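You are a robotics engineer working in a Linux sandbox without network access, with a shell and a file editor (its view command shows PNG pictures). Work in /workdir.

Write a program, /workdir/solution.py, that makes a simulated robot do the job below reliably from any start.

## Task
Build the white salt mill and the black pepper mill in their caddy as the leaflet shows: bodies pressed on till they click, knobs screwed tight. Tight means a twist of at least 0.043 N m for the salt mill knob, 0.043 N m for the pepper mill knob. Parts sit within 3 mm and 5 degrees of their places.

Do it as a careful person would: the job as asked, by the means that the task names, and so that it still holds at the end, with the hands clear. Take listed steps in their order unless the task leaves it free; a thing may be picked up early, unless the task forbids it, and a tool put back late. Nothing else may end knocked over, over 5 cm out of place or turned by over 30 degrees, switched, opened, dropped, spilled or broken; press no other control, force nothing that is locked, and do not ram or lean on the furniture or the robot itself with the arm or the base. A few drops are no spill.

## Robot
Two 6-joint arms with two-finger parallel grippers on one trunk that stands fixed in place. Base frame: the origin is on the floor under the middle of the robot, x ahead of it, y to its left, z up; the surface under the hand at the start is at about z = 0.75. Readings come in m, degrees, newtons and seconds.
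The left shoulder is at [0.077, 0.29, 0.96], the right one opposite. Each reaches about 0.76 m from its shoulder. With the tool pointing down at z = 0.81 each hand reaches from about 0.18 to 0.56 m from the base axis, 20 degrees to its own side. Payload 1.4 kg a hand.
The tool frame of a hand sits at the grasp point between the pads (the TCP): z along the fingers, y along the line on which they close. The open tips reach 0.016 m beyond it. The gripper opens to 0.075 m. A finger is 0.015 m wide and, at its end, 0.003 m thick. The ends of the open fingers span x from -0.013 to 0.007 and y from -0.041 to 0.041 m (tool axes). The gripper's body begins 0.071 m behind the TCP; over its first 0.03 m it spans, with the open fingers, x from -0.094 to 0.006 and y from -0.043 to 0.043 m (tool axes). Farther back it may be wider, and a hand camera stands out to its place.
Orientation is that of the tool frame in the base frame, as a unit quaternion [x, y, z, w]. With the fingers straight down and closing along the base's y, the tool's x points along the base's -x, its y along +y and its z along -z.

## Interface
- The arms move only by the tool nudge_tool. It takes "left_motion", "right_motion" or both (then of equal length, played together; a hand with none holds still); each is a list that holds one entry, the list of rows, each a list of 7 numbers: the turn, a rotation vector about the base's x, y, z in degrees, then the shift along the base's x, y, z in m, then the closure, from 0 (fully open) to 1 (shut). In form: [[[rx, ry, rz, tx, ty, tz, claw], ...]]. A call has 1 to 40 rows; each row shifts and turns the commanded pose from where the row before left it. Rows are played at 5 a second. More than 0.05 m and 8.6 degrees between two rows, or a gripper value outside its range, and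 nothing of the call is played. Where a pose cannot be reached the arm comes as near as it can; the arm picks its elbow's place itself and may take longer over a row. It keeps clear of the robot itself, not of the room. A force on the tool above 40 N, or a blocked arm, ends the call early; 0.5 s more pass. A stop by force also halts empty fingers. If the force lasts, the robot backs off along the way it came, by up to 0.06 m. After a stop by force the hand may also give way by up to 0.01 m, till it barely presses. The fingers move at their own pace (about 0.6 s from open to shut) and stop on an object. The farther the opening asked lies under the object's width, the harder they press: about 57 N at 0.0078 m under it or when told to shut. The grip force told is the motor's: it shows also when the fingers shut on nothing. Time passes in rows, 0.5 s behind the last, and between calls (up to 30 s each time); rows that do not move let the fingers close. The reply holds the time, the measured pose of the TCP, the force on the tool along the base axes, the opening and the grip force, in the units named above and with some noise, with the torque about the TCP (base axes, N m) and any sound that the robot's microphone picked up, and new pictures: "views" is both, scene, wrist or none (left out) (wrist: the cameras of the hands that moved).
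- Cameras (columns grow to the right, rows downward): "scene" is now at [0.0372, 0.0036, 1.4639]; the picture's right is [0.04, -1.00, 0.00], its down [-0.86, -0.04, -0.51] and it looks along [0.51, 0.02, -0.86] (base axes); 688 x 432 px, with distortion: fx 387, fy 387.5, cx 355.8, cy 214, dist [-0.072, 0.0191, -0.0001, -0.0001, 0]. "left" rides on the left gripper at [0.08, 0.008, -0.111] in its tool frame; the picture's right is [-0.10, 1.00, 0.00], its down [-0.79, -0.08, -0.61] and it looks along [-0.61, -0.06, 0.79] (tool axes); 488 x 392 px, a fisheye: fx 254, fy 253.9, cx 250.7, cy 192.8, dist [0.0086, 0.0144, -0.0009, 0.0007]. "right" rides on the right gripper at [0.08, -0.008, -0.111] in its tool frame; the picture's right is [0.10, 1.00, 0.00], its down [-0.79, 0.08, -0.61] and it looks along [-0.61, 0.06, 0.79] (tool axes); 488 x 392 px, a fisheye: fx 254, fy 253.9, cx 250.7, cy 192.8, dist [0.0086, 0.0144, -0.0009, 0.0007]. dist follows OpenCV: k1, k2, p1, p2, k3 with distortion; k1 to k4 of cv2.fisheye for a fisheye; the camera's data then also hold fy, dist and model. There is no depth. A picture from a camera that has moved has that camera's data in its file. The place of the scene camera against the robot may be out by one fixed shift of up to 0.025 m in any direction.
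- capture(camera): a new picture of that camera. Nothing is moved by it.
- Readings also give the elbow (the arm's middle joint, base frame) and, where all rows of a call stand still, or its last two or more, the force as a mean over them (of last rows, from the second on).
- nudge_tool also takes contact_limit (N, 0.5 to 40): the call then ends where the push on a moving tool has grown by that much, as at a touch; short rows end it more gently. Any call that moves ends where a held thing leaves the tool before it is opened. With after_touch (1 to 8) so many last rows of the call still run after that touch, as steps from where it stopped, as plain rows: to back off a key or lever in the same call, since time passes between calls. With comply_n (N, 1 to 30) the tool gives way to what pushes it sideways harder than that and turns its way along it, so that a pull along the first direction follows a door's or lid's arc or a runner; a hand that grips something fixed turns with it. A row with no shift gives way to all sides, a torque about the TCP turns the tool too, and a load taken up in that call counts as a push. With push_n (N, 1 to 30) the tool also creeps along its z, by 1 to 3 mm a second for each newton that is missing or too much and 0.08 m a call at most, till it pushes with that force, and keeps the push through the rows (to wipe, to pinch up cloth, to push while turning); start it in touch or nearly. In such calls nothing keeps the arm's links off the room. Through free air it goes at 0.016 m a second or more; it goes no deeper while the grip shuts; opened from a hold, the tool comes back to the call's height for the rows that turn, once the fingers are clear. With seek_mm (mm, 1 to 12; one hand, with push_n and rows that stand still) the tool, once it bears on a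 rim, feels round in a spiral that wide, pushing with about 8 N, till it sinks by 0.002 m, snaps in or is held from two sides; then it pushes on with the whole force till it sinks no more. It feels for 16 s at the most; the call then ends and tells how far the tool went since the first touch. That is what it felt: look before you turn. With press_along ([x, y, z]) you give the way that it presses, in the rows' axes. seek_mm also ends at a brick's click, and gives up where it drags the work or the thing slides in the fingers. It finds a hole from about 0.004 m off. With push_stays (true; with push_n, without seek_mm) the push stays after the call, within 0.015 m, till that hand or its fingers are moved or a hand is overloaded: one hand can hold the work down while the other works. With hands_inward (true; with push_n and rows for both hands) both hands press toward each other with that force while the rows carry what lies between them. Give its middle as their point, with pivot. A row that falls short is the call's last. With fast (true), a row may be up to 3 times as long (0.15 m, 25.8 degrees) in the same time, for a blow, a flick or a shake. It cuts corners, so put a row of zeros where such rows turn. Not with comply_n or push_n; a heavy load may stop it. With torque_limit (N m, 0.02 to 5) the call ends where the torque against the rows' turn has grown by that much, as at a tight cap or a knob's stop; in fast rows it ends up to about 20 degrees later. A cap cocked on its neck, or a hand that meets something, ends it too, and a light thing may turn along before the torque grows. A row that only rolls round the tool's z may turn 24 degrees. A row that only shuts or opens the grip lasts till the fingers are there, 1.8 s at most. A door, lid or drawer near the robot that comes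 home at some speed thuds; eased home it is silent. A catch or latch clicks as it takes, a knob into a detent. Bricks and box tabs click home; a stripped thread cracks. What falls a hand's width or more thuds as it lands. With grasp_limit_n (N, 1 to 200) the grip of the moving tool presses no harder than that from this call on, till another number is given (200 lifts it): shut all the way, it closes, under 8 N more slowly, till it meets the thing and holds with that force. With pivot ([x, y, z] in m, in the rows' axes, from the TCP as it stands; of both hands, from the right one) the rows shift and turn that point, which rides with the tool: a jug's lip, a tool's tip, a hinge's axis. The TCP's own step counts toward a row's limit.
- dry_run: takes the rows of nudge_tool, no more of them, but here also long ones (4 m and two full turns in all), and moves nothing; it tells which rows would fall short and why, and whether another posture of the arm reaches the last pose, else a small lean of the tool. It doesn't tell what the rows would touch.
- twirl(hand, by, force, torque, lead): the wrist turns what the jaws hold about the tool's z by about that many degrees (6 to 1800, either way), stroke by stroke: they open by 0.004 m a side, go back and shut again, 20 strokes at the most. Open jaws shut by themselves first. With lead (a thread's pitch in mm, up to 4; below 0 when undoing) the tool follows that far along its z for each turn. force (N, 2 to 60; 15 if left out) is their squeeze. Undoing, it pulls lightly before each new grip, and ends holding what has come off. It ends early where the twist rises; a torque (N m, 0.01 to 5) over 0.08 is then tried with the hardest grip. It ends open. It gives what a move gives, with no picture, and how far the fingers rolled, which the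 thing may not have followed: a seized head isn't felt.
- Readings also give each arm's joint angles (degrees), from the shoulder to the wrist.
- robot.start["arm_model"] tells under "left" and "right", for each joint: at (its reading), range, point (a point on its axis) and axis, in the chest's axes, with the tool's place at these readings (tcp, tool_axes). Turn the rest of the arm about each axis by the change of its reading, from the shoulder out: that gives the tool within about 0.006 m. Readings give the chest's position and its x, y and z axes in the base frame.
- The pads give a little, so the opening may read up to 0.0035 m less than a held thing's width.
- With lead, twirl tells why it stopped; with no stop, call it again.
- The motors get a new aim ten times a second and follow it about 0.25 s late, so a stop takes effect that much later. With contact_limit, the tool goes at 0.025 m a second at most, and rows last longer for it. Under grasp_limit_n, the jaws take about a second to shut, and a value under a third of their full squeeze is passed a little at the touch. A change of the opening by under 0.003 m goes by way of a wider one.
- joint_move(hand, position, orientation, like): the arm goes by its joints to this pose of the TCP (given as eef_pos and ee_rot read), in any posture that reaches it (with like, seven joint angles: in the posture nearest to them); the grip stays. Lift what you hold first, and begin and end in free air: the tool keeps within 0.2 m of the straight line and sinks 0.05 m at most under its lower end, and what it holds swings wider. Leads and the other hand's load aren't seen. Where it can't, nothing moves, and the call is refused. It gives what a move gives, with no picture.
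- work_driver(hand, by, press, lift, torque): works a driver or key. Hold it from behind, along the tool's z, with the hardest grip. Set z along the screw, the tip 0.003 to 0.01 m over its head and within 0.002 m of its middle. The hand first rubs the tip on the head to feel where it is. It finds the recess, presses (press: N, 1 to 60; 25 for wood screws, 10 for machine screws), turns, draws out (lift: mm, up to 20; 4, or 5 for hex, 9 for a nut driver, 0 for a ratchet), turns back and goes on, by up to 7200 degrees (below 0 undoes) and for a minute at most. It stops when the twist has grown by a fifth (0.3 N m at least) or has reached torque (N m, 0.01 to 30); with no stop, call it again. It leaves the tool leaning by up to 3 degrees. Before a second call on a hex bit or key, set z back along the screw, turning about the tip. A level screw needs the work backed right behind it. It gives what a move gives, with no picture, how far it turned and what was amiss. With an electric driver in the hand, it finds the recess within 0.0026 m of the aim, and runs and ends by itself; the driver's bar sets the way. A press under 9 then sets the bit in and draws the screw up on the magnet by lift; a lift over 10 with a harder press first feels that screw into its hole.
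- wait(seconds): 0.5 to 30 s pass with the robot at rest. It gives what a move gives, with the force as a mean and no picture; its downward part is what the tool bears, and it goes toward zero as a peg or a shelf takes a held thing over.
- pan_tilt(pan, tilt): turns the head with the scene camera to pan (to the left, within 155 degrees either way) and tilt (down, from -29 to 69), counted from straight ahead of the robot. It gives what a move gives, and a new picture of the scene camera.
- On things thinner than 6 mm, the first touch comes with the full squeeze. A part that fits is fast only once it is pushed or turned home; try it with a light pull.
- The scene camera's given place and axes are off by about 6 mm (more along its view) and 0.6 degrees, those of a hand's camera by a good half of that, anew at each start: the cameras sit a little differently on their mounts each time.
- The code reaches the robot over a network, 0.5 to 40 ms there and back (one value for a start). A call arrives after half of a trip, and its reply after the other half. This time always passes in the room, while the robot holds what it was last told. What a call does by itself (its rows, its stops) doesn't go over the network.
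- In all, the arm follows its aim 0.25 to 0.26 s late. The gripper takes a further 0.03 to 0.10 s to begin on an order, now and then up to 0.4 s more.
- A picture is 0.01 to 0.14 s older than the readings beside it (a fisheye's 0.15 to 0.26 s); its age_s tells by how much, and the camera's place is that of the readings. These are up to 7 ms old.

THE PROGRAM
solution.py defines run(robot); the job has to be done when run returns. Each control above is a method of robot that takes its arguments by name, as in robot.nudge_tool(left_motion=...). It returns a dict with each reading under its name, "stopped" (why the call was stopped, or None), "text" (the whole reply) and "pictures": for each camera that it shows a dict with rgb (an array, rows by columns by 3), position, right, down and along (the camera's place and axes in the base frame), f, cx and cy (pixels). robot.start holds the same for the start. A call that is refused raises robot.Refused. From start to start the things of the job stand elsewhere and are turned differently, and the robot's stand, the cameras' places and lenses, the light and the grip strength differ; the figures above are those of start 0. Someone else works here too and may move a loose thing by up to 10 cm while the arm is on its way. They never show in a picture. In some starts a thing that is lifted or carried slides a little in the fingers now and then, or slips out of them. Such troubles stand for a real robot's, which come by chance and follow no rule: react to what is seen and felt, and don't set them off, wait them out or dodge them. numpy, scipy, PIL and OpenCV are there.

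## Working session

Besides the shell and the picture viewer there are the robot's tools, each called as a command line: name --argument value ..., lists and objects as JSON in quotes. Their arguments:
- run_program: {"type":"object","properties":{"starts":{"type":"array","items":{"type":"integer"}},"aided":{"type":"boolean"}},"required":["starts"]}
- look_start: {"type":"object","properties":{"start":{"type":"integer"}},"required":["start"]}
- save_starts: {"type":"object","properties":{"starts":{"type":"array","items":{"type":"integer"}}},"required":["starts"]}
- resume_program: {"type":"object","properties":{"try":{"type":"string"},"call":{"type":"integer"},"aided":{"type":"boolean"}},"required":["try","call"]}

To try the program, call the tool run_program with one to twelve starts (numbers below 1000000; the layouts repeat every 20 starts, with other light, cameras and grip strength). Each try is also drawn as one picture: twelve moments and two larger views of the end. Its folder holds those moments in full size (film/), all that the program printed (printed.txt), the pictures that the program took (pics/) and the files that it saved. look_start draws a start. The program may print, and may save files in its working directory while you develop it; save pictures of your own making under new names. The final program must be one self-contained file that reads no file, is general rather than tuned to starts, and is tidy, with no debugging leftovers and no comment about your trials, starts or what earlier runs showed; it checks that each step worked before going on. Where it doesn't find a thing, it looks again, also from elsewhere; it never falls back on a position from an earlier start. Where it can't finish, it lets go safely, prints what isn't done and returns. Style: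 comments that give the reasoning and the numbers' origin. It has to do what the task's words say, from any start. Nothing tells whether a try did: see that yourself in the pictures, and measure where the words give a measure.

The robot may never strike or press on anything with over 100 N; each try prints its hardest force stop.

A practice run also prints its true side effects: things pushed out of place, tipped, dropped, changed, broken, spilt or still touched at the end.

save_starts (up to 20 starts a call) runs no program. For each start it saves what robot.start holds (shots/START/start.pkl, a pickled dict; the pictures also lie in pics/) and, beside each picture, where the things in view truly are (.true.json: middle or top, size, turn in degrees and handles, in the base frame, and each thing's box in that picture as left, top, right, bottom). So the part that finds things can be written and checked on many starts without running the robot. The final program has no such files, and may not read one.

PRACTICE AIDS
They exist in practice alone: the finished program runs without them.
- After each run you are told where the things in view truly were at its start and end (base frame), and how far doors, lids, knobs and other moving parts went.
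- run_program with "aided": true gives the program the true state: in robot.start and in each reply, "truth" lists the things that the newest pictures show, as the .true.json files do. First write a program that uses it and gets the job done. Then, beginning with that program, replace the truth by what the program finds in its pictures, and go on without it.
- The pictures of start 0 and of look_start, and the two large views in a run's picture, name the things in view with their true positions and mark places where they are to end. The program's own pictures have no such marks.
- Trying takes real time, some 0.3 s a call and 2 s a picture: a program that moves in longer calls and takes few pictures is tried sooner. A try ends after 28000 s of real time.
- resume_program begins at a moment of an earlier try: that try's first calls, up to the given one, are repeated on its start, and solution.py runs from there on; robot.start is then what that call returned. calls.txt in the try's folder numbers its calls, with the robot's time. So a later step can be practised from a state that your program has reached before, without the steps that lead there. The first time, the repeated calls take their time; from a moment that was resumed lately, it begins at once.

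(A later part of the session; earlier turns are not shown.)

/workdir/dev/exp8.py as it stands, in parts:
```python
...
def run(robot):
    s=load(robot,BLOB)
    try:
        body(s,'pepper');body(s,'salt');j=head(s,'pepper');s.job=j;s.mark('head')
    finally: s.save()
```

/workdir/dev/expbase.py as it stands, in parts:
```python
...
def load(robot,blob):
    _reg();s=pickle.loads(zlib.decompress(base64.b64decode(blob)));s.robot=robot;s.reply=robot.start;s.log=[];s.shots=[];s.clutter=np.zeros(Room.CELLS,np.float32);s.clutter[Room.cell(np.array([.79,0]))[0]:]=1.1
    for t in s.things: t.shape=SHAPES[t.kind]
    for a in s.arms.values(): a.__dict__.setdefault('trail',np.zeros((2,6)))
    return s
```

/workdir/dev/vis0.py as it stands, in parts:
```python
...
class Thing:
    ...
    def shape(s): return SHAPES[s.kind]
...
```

resume_program --try "017_start4" --call 349 --aided true

```text
start 4: the program ran to its end; ended at 969 s after 65 calls; force stops 0; side effects: pepper mill knob is still touched; picture: runs/018_start4/film.png
truly, at the start (base frame, m): mill caddy middle [0.356, -0.012, 0.759], turned 177.0 degrees; salt mill foot middle [0.504, 0.216, 0.759], turned 128.0 degrees; salt grinder shaft middle [0.525, 0.117, 0.819], turned -87.0 degrees; salt grinder ring middle [0.695, 0.359, 0.757], turned -3.0 degrees; mill spring middle [0.425, 0.165, 0.758], turned 1.0 degrees; salt mill head middle [0.615, 0.033, 0.767], turned 9.0 degrees; pepper mill foot middle [0.384, -0.246, 0.759], turned -7.0 degrees; pepper grinder shaft middle [0.528, 0.057, 0.819], turned -87.0 degrees; pepper grinder ring middle [0.587, -0.246, 0.757], turned -12.0 degrees; mill spring middle [0.703, -0.303, 0.758], turned -147.0 degrees; pepper mill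 head middle [0.531, -0.154, 0.767], turned 16.0 degrees; salt mill body middle [0.516, 0.319, 0.794], turned -105.0 degrees; salt mill knob middle [0.405, 0.124, 0.758], turned -29.0 degrees; pepper mill body middle [0.53, -0.034, 0.794], turned 167.0 degrees; pepper mill knob middle [0.502, -0.241, 0.758], turned 51.0 degrees; shaft holder middle [0.527, 0.087, 0.756], turned -87.0 degrees
truly, at the end (base frame, m): mill caddy middle [0.356, -0.012, 0.759], turned 177.0 degrees; salt mill foot middle [0.4, -0.018, 0.77], turned 38.0 degrees; salt grinder shaft middle [0.399, -0.018, 0.832], turned -134.0 degrees; salt grinder ring middle [0.399, -0.018, 0.783], turned -93.0 degrees; mill spring middle [0.4, -0.019, 0.797], turned 2.0 degrees; pepper mill foot middle [0.313, -0.014, 0.771], turned 0.0 degrees; pepper mill head middle [0.311, -0.014, 0.872], turned 88.0 degrees; salt mill body middle [0.4, -0.018, 0.817], turned -135.0 degrees; salt mill knob middle [0.405, 0.124, 0.758], turned -29.0 degrees; pepper mill body middle [0.313, -0.014, 0.817], turned 152.0 degrees; pepper mill knob middle [0.311, -0.014, 0.898], turned 96.0 degrees; shaft holder middle [0.526, 0.087, 0.756], turned -87.0 degrees
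t0 foot 12 z770 t0 xy [312. -14.] F [1.3 1.2 1.7] M0.02 w18.7
 look 384 r [-0.1  0.3 -0.5] [-0.1 -0.   0. ] lag0.1 
  steer 1 [ 0.2 -0.2 -1.2] [-0.1 -0.2  0. ]
MARK stroke 386 887.2
turned lag6 -0.53 387 knob 71 z898 t0 shaft -174? z832 t1 head 59 z872 t0 body 163 z817 t0 foot 11 z770 t0 xy [313. -14.] F [-3.1 -2.8  2.3] M0.06 w19.1
turned lag6 -0.34 388 knob 8 z898 t0 shaft -174? z832 t1 head -3 z872 t0 body 162 z817 t0 foot 11 z770 t0 xy [312. -14.] F [2.3 2.7 1.2] M0.04 w19.1
turned lag6 -0.48 389 knob -55 z898 t0 shaft -174? z832 t1 head -66 z872 t0 body 161 z817 t0 foot 10 z770 t0 xy [312. -14.] F [1.6 2.2 0.8] M0.02 w19.1
 look 392 r [ 0.   0.5 -0.8] [-0. -0.  0.] lag0.2 
  steer 0 [ 1.   0.2 -0.2] [ 0.  -0.4 -0.2]
MARK stroke 393 907.9
turned lag6 -0.66 394 knob -118 z898 t0 shaft -174? z832 t1 head -127 z872 t0 body 160 z817 t0 foot 9 z770 t0 xy [313. -14.] F [-1.5 -0.5  6.5] M0.04 w18.9
turned lag6 -0.51 395 knob 178 z898 t0 shaft -174? z832 t1 head 172 z872 t0 body 159 z817 t0 foot 8 z770 t0 xy [312. -14.] F [1.6 1.5 5.5] M0.02 w18.9
turned lag6 -0.45 396 knob 114 z898 t0 shaft -174? z832 t1 head 108 z872 t0 body 158 z817 t0 foot 7 z770 t0 xy [313. -14.] F [1.9 2.1 4.7] M0.05 w18.9
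 look 399 r [-0.4  0.2 -0.1] [-0.1 -0.   0. ] lag0.4 
  steer 0 [-0.4  0.1 -1. ] [-0.  -0.1  0.1]
MARK stroke 400 928.4
turned lag6 -0.58 401 knob 52 z898 t1 shaft -174? z832 t1 head 46 z872 t0 body 157 z817 t0 foot 6 z770 t0 xy [311. -14.] F [-2.  -2.   5.5] M0.07 w18.8
turned lag6 -0.55 402 knob -11 z898 t1 shaft -174? z832 t1 head -17 z872 t1 body 156 z817 t0 foot 5 z770 t0 xy [311. -14.] F [1.8 2.4 5.3] M0.04 w18.8
turned lag6 -0.35 403 knob -75 z898 t1 shaft -174? z832 t1 head -81 z872 t1 body 155 z817 t0 foot 4 z770 t0 xy [312. -13.] F [2.4 3.  4.5] M0.03 w18.8
 look 406 r [ 0.1  0.2 -0.5] [-0. -0.  0.] lag0.4 
  steer 0 [-0.5  0.5 -0.1] [ 0.  -0.3 -0.1]
MARK stroke 407 948.7
turned lag6 -0.43 408 knob -138 z898 t0 shaft -174? z832 t1 head -144 z872 t0 body 154 z817 t0 foot 3 z770 t0 xy [313. -14.] F [-2.6 -2.7  6.3] M0.03 w18.6
turned lag6 -0.62 409 knob 159 z898 t0 shaft -174? z832 t1 head 153 z872 t0 body 153 z817 t0 foot 1 z770 t0 xy [312. -14.] F [0.9 1.7 5.2] M0.00 w18.6
turned lag6 -0.41 410 knob 95 z898 t0 shaft -174? z832 t1 head 89 z872 t0 body 152 z817 t0 foot 0 z770 t0 xy [313. -13.] F [2.  2.7 5.8] M0.05 w18.6
 look 413 r [-0.2  0.  -0.5] [-0.   0.   0.1] lag0.3 
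  steer 0 [-0.3 -0.1 -0.7] [-0.   0.1 -0. ]
MARK stroke 414 969.3
MARK turned 414 969.3
```

```bash
cd /workdir && grep -E '^(\[|turned|  back|   >>|MARK)' runs/018_start4/printed.txt | sed 's/  */ /g; s/ t0//g' | cut -c1-190
```

```text
turned lag6 -0.07 350 knob 1 z900 t1 shaft -174? z832 t1 head -32 z872 t1 body 170 z817 foot 19 z770 xy [313. -13.] F [3.3 3.3 0.3] M0.05 w18.8
MARK stroke 354 790.4
turned lag6 -0.14 355 knob 172 z899 shaft -174? z832 t1 head -40 z872 body 169 z817 foot 18 z770 xy [312. -14.] F [2.4 2.5 1.6] M0.02 w18.6
MARK stroke 359 808.2
turned lag6 -0.76 360 knob -17 z899 shaft -174? z832 t1 head -51 z872 body 168 z817 foot 17 z770 xy [312. -14.] F [1.6 2.3 2. ] M0.05 w18.6
MARK stroke 364 825.9
turned lag6 -0.53 365 knob 153 z898 shaft -174? z832 t1 head -62 z872 body 167 z817 foot 16 z770 xy [312. -14.] F [2.3 3.1 1.4] M-0.01 w18.9
MARK stroke 370 844.5
turned lag6 -0.45 371 knob 90 z898 shaft -174? z832 t1 head -65 z872 body 167 z817 foot 15 z770 xy [312. -14.] F [-2. -1.8 2.1] M0.06 w18.8
turned lag6 -0.10 372 knob 26 z898 t1 shaft -174? z832 t1 head -71 z872 body 166 z817 foot 15 z770 xy [312. -15.] F [2.7 2.8 1.9] M0.05 w18.8
turned lag6 -0.43 373 knob -37 z898 shaft -174? z832 t1 head -73 z872 body 166 z817 foot 15 z770 xy [312. -14.] F [2.8 2.9 1.9] M0.06 w18.8
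MARK stroke 378 865.9
turned lag6 -0.44 379 knob -99 z898 shaft -174? z832 t1 head -113 z872 body 165 z817 foot 14 z770 xy [313. -14.] F [-1.9 -1.4 2.9] M0.05 w18.7
turned lag6 -0.55 380 knob -163 z898 t1 shaft -174? z832 t1 head -174 z872 body 164 z817 foot 13 z770 xy [312. -15.] F [2.8 3.2 2.6] M0.05 w18.7
turned lag6 -0.60 381 knob 134 z898 t1 shaft -174? z832 t1 head 122 z872 body 163 z817 foot 12 z770 xy [312. -14.] F [1.3 1.2 1.7] M0.02 w18.7
MARK stroke 386 887.2
turned lag6 -0.53 387 knob 71 z898 shaft -174? z832 t1 head 59 z872 body 163 z817 foot 11 z770 xy [313. -14.] F [-3.1 -2.8 2.3] M0.06 w19.1
turned lag6 -0.34 388 knob 8 z898 shaft -174? z832 t1 head -3 z872 body 162 z817 foot 11 z770 xy [312. -14.] F [2.3 2.7 1.2] M0.04 w19.1
turned lag6 -0.48 389 knob -55 z898 shaft -174? z832 t1 head -66 z872 body 161 z817 foot 10 z770 xy [312. -14.] F [1.6 2.2 0.8] M0.02 w19.1
MARK stroke 393 907.9
turned lag6 -0.66 394 knob -118 z898 shaft -174? z832 t1 head -127 z872 body 160 z817 foot 9 z770 xy [313. -14.] F [-1.5 -0.5 6.5] M0.04 w18.9
turned lag6 -0.51 395 knob 178 z898 shaft -174? z832 t1 head 172 z872 body 159 z817 foot 8 z770 xy [312. -14.] F [1.6 1.5 5.5] M0.02 w18.9
turned lag6 -0.45 396 knob 114 z898 shaft -174? z832 t1 head 108 z872 body 158 z817 foot 7 z770 xy [313. -14.] F [1.9 2.1 4.7] M0.05 w18.9
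MARK stroke 400 928.4
turned lag6 -0.58 401 knob 52 z898 t1 shaft -174? z832 t1 head 46 z872 body 157 z817 foot 6 z770 xy [311. -14.] F [-2. -2. 5.5] M0.07 w18.8
turned lag6 -0.55 402 knob -11 z898 t1 shaft -174? z832 t1 head -17 z872 t1 body 156 z817 foot 5 z770 xy [311. -14.] F [1.8 2.4 5.3] M0.04 w18.8
turned lag6 -0.35 403 knob -75 z898 t1 shaft -174? z832 t1 head -81 z872 t1 body 155 z817 foot 4 z770 xy [312. -13.] F [2.4 3. 4.5] M0.03 w18.8
MARK stroke 407 948.7
turned lag6 -0.43 408 knob -138 z898 shaft -174? z832 t1 head -144 z872 body 154 z817 foot 3 z770 xy [313. -14.] F [-2.6 -2.7 6.3] M0.03 w18.6
turned lag6 -0.62 409 knob 159 z898 shaft -174? z832 t1 head 153 z872 body 153 z817 foot 1 z770 xy [312. -14.] F [0.9 1.7 5.2] M0.00 w18.6
turned lag6 -0.41 410 knob 95 z898 shaft -174? z832 t1 head 89 z872 body 152 z817 foot 0 z770 xy [313. -13.] F [2. 2.7 5.8] M0.05 w18.6
MARK stroke 414 969.3
MARK turned 414 969.3
```

```bash
cd /workdir && python3 - <<'EOF'
import pickle,numpy as np
for run in('014_start4','015_start4'):
    L=pickle.load(open(f'runs/{run}/log.pkl','rb'));off=0 if run[2]=='4' else 158
    for i,r in enumerate(L):
        S=[(t['centre'],t['tilt'],t['yaw']) for t in r.get('truth',[]) if t['name']=='mill spring' and t['centre'][0]<.35]
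        if S and (i>132 or off) and i<175: print(run,i+off,r['time'],S)
EOF
python3 zoom.py 014:140,143:pepper_spring 015:159,160,166,168:pepper_spring -w 70 -n 300 -c 6 -g 0.7
```

```text
014_start4 133 307.4 [([0.314, -0.015, 0.908], 0, -103.0)]
014_start4 134 309.2 [([0.314, -0.014, 0.909], 1, -104.0)]
014_start4 135 311.0 [([0.313, -0.014, 0.896], 0, -103.0)]
014_start4 136 313.8 [([0.312, -0.013, 0.85], 0, -103.0)]
014_start4 137 315.1 [([0.312, -0.013, 0.85], 0, -103.0)]
014_start4 138 316.7 [([0.314, -0.014, 0.848], 0, -103.0)]
014_start4 139 318.7 [([0.313, -0.015, 0.801], 0, -103.0)]
014_start4 140 320.5 [([0.313, -0.015, 0.801], 0, -103.0)]
014_start4 141 321.6 [([0.313, -0.015, 0.797], 0, -103.0)]
014_start4 142 324.8 [([0.313, -0.015, 0.797], 0, -103.0)]
014_start4 143 329.6 [([0.313, -0.015, 0.797], 0, -103.0)]
014_start4 144 333.7 [([0.313, -0.015, 0.797], 0, -103.0)]
014_start4 145 336.3 [([0.313, -0.015, 0.797], 0, -103.0)]
014_start4 146 337.4 [([0.313, -0.015, 0.797], 0, -103.0)]
014_start4 147 340.6 [([0.313, -0.015, 0.797], 0, -103.0)]
014_start4 148 342.3 [([0.313, -0.015, 0.797], 0, -103.0)]
014_start4 149 346.5 [([0.313, -0.015, 0.797], 0, -103.0)]
014_start4 150 348.5 [([0.313, -0.015, 0.797], 0, -103.0)]
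014_start4 151 350.7 [([0.313, -0.015, 0.797], 0, -103.0)]
014_start4 152 353.3 [([0.313, -0.015, 0.797], 0, -103.0)]
014_start4 153 356.0 [([0.313, -0.015, 0.797], 0, -103.0)]
014_start4 154 357.5 [([0.313, -0.015, 0.797], 0, -103.0)]
014_start4 155 358.6 [([0.313, -0.015, 0.797], 0, -103.0)]
014_start4 156 361.8 [([0.313, -0.015, 0.797], 0, -103.0)]
015_start4 158 368.3 [([0.319, -0.008, 0.798], 1, -113.0)]
015_start4 159 372.4 [([0.319, -0.008, 0.798], 1, -113.0)]
015_start4 160 374.9 [([0.319, -0.008, 0.798], 1, -113.0)]
015_start4 161 376.3 [([0.319, -0.008, 0.798], 1, -113.0)]
015_start4 162 377.1 [([0.319, -0.008, 0.798], 1, -113.0)]
015_start4 163 377.8 [([0.319, -0.008, 0.798], 1, -113.0)]
015_start4 164 379.4 [([0.319, -0.008, 0.798], 1, -113.0)]
015_start4 165 381.1 [([0.319, -0.008, 0.798], 1, -113.0)]
015_start4 166 385.8 [([0.319, -0.008, 0.798], 1, -113.0)]
015_start4 167 387.3 [([0.319, -0.008, 0.798], 1, -113.0)]
015_start4 168 389.3 [([0.319, -0.008, 0.798], 1, -113.0)]
015_start4 169 391.8 [([0.319, -0.008, 0.798], 1, -113.0)]
015_start4 170 393.2 [([0.319, -0.008, 0.798], 1, -113.0)]
015_start4 171 394.0 [([0.319, -0.008, 0.798], 1, -113.0)]
015_start4 172 394.7 [([0.319, -0.008, 0.798], 1, -113.0)]
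015_start4 173 395.5 [([0.319, -0.008, 0.798], 1, -113.0)]
015_start4 174 397.1 [([0.318, -0.008, 0.798], 0, -112.0)]
015_start4 175 399.2 [([0.318, -0.008, 0.799], 1, -112.0)]
015_start4 176 401.4 [([0.318, -0.008, 0.798], 0, -112.0)]
015_start4 177 403.5 [([0.318, -0.008, 0.798], 0, -112.0)]
015_start4 178 404.9 [([0.318, -0.008, 0.798], 0, -112.0)]
015_start4 179 407.0 [([0.318, -0.008, 0.798], 0, -112.0)]
015_start4 180 408.3 [([0.319, -0.008, 0.798], 0, -112.0)]
015_start4 181 410.5 [([0.319, -0.008, 0.798], 0, -112.0)]
015_start4 182 411.9 [([0.319, -0.008, 0.798], 0, -112.0)]
015_start4 183 414.0 [([0.319, -0.008, 0.798], 0, -112.0)]
015_start4 184 415.4 [([0.319, -0.008, 0.798], 0, -112.0)]
015_start4 185 417.5 [([0.319, -0.007, 0.798], 0, -113.0)]
015_start4 186 418.9 [([0.319, -0.007, 0.798], 0, -113.0)]
015_start4 187 420.6 [([0.319, -0.007, 0.798], 0, -113.0)]
015_start4 188 421.6 [([0.319, -0.007, 0.798], 0, -113.0)]
015_start4 189 423.3 [([0.319, -0.007, 0.798], 0, -113.0)]
015_start4 190 424.5 [([0.319, -0.007, 0.798], 0, -113.0)]
015_start4 191 426.6 [([0.319, -0.007, 0.798], 0, -113.0)]
015_start4 192 432.1 [([0.319, -0.007, 0.798], 0, -113.0)]
015_start4 193 435.9 [([0.319, -0.007, 0.798], 0, -113.0)]
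015_start4 194 438.1 [([0.319, -0.007, 0.798], 0, -113.0)]
015_start4 195 439.2 [([0.319, -0.007, 0.798], 0, -113.0)]
015_start4 196 440.7 [([0.319, -0.007, 0.798], 0, -113.0)]
015_start4 197 442.5 [([0.319, -0.007, 0.798], 0, -113.0)]
015_start4 198 447.0 [([0.319, -0.007, 0.798], 0, -113.0)]
015_start4 199 448.2 [([0.319, -0.007, 0.798], 0, -113.0)]
015_start4 200 449.0 [([0.319, -0.007, 0.798], 0, -113.0)]
015_start4 201 449.8 [([0.319, -0.007, 0.798], 0, -113.0)]
015_start4 202 451.8 [([0.319, -0.007, 0.798], 0, -113.0)]
015_start4 203 453.4 [([0.319, -0.007, 0.798], 0, -113.0)]
015_start4 204 455.3 [([0.319, -0.007, 0.798], 0, -113.0)]
015_start4 205 456.9 [([0.319, -0.007, 0.798], 0, -113.0)]
015_start4 206 458.4 [([0.319, -0.007, 0.798], 0, -113.0)]
015_start4 207 460.2 [([0.319, -0.007, 0.798], 0, -113.0)]
015_start4 208 462.4 [([0.319, -0.007, 0.798], 0, -113.0)]
015_start4 209 464.4 [([0.319, -0.007, 0.798], 0, -113.0)]
015_start4 210 465.8 [([0.319, -0.007, 0.798], 0, -113.0)]
015_start4 211 467.9 [([0.319, -0.007, 0.798], 0, -113.0)]
015_start4 212 469.2 [([0.319, -0.007, 0.798], 0, -113.0)]
015_start4 213 471.2 [([0.319, -0.007, 0.798], 1, -113.0)]
015_start4 214 472.6 [([0.319, -0.007, 0.798], 1, -113.0)]
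015_start4 215 474.5 [([0.319, -0.007, 0.798], 1, -113.0)]
015_start4 216 475.9 [([0.319, -0.007, 0.798], 1, -113.0)]
015_start4 217 478.0 [([0.319, -0.007, 0.798], 1, -113.0)]
015_start4 218 479.3 [([0.319, -0.007, 0.798], 1, -113.0)]
015_start4 219 481.1 [([0.319, -0.007, 0.798], 1, -113.0)]
015_start4 220 482.1 [([0.319, -0.007, 0.798], 1, -113.0)]
015_start4 221 483.8 [([0.319, -0.007, 0.798], 1, -113.0)]
015_start4 222 484.9 [([0.319, -0.007, 0.798], 1, -113.0)]
015_start4 223 486.9 [([0.319, -0.007, 0.798], 1, -113.0)]
015_start4 224 493.5 [([0.319, -0.007, 0.798], 1, -113.0)]
015_start4 225 497.6 [([0.319, -0.007, 0.798], 1, -113.0)]
015_start4 226 499.5 [([0.319, -0.007, 0.798], 1, -113.0)]
015_start4 227 500.5 [([0.319, -0.007, 0.798], 1, -113.0)]
015_start4 228 501.3 [([0.319, -0.007, 0.798], 1, -113.0)]
015_start4 229 502.0 [([0.319, -0.007, 0.798], 1, -113.0)]
015_start4 230 504.0 [([0.319, -0.007, 0.798], 1, -113.0)]
015_start4 231 505.8 [([0.319, -0.007, 0.798], 1, -113.0)]
015_start4 232 510.4 [([0.319, -0.007, 0.798], 1, -113.0)]
015_start4 233 512.5 [([0.319, -0.007, 0.798], 1, -113.0)]
015_start4 234 513.9 [([0.319, -0.007, 0.798], 1, -113.0)]
015_start4 235 514.6 [([0.319, -0.007, 0.798], 1, -113.0)]
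015_start4 236 516.4 [([0.319, -0.007, 0.798], 1, -113.0)]
015_start4 237 518.9 [([0.319, -0.007, 0.798], 1, -113.0)]
015_start4 238 521.5 [([0.319, -0.007, 0.798], 1, -113.0)]
```

View /workdir/tmp/a.png

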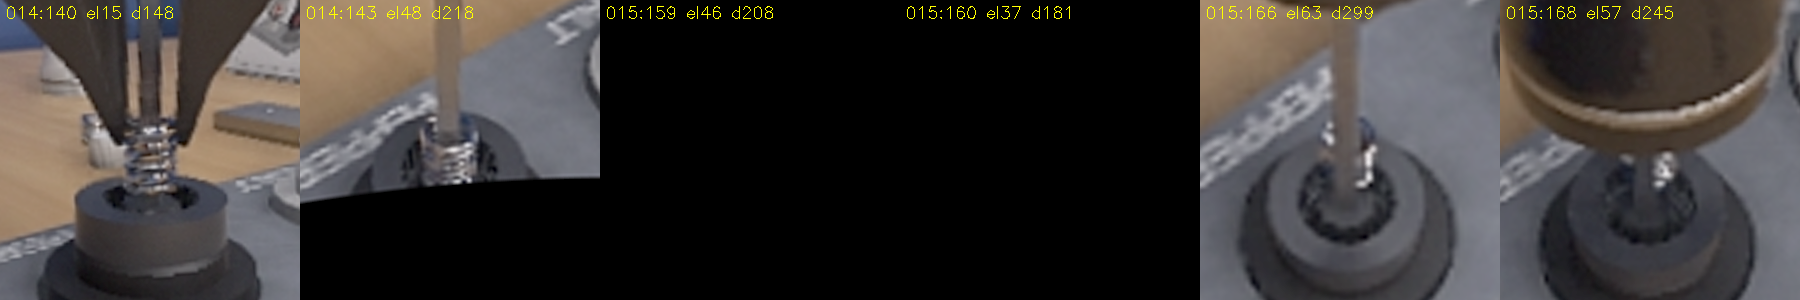

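```bash
cd /workdir && ls runs/015_start4 runs/015_start4/film; ls runs/015_start4/pics | head -5; ls runs/014_start4/pics | tail -3; sed -n '132,136p;155,160p' runs/015_start4/calls.txt;  sed -n '132,136p;155,160p' runs/014_start4/calls.txt; grep -B3 -A22 'plan pepper spring' runs/014_start4/printed.txt | grep -E 'go|aimed|true|steer' | sed 's/  */ /g' | cut -c1-130
```

```text
runs/015_start4:
calls.txt
film
film.png
log.pkl
pics
printed.txt
shots.pkl
solution.py
state_191.pkl
state_223.pkl
state_232.pkl
state_238.pkl

runs/015_start4/film:
00_0s.png
01_33s.png
02_57s.png
03_82s.png
04_107s.png
05_136s.png
06_172s.png
07_217s.png
08_271s.png
09_342s.png
10_423s.png
11_522s.png
194_left.json
194_left.png
197_right.json
197_right.png
198_right.json
189_left.png
192_left.json
192_left.png
132 298.9 s nudge_tool
133 304.1 s nudge_tool
134 307.0 s nudge_tool
135 308.8 s nudge_tool
136 310.6 s nudge_tool
155 356.8 s nudge_tool
156 358.0 s nudge_tool
157 361.1 s nudge_tool
158 368.3 s nudge_tool
159 372.4 s nudge_tool
160 374.9 s nudge_tool
132 299.3 s nudge_tool
133 304.5 s nudge_tool
134 307.4 s nudge_tool
135 309.2 s nudge_tool
136 311.0 s nudge_tool
155 357.5 s nudge_tool
156 358.6 s nudge_tool
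157 361.8 s nudge_tool
 salt ring true [399. -18. 783.] tilt 0 yaw -93.0 | err [-0.2 -0. -0.7] tilt 0.0 
 pepper spring true [ 703. -303. 758.] tilt 0 yaw -147.0 | err [-0.4 0.2 0. ] tilt 0.0 
 pepper spring true [ 703. -303. 758.] tilt 0 yaw -147.0 | err [-0.4 0.2 0. ] tilt 0.0 
 steer 2 [ 0.6 -0.2 -0.1] [ 0.4 0.3 -0.4]
 pepper spring true [ 703. -302. 792.] tilt 1 yaw -148.0 | err [ 0.1 -1.3 1. ] tilt 0.5 
 pepper spring true [316. -14. 923.] tilt 0 yaw -103.0 | err [-1.4 -0.2 0.5] tilt 0.1 
 pepper spring true [314. -15. 908.] tilt 0 yaw -103.0 | err [-0.7 -0.5 0.7] tilt 0.1 
 go 141.5 [134] [ 0.1 -1.7] z 141.0 tilt [0.1 0.1] F [ 0.7 -0.2 1.3] lag [ 0.4 0.7 0.2 -0.7 -0.5 -0.1]
 steer 1 [ 0.2 -0.3 0.7] [ 0.8 0.5 -0.9]
 aimed [135] [ 0.2 -0.3] z 141.7 tilt [ 0.5 -0.8] F [0.9 0.1 0.1] lag [ 0.1 -0.1 -0.1 -0.6 -0.2 -0.3]
 pepper spring true [313. -14. 896.] tilt 0 yaw -103.0 | err [-0.8 -0.3 0.3] tilt 0.4 
 go 130.0 [136] [-1.1 -0.6] z 128.6 tilt [0.1 0.4] F [ 0.5 -0.2 1.2] lag [ 0. 0.6 0.2 -0.7 -0.3 0.4]
 pepper spring true [312. -13. 850.] tilt 0 yaw -103.0 | err [ 0.1 -0.3 -0.2] tilt 0.3 
 go 80.0 [138] [-1.5 0.2] z 82.1 tilt [ 0.3 -0.1] F [0.1 0.2 1.1] lag [-0.1 0.9 0.7 -1.6 0.2 -0.3]
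 steer 1 [-0.1 -1.1 0.6] [-0.3 0.1 -0.3]
```

```bash
cd /workdir && python3 - <<'EOF'
import cv2,glob,numpy as np
ims=[]
for f in ['runs/015_start4/film/09_342s.png']+sorted(glob.glob('runs/014_start4/film/*'))[-2:]:
    im=cv2.imread(f);h,w=im.shape[:2];print(f,im.shape);c=im[int(h*.45):int(h*.72),int(w*.46):int(w*.62)];ims.append(cv2.resize(c,None,fx=4,fy=4,interpolation=cv2.INTER_CUBIC))
cv2.imwrite('tmp/a.png',np.hstack(ims))
EOF
```

```text
runs/015_start4/film/09_342s.png (400, 640, 3)
runs/014_start4/film/10_325s.png (400, 640, 3)
runs/014_start4/film/11_362s.png (400, 640, 3)
```

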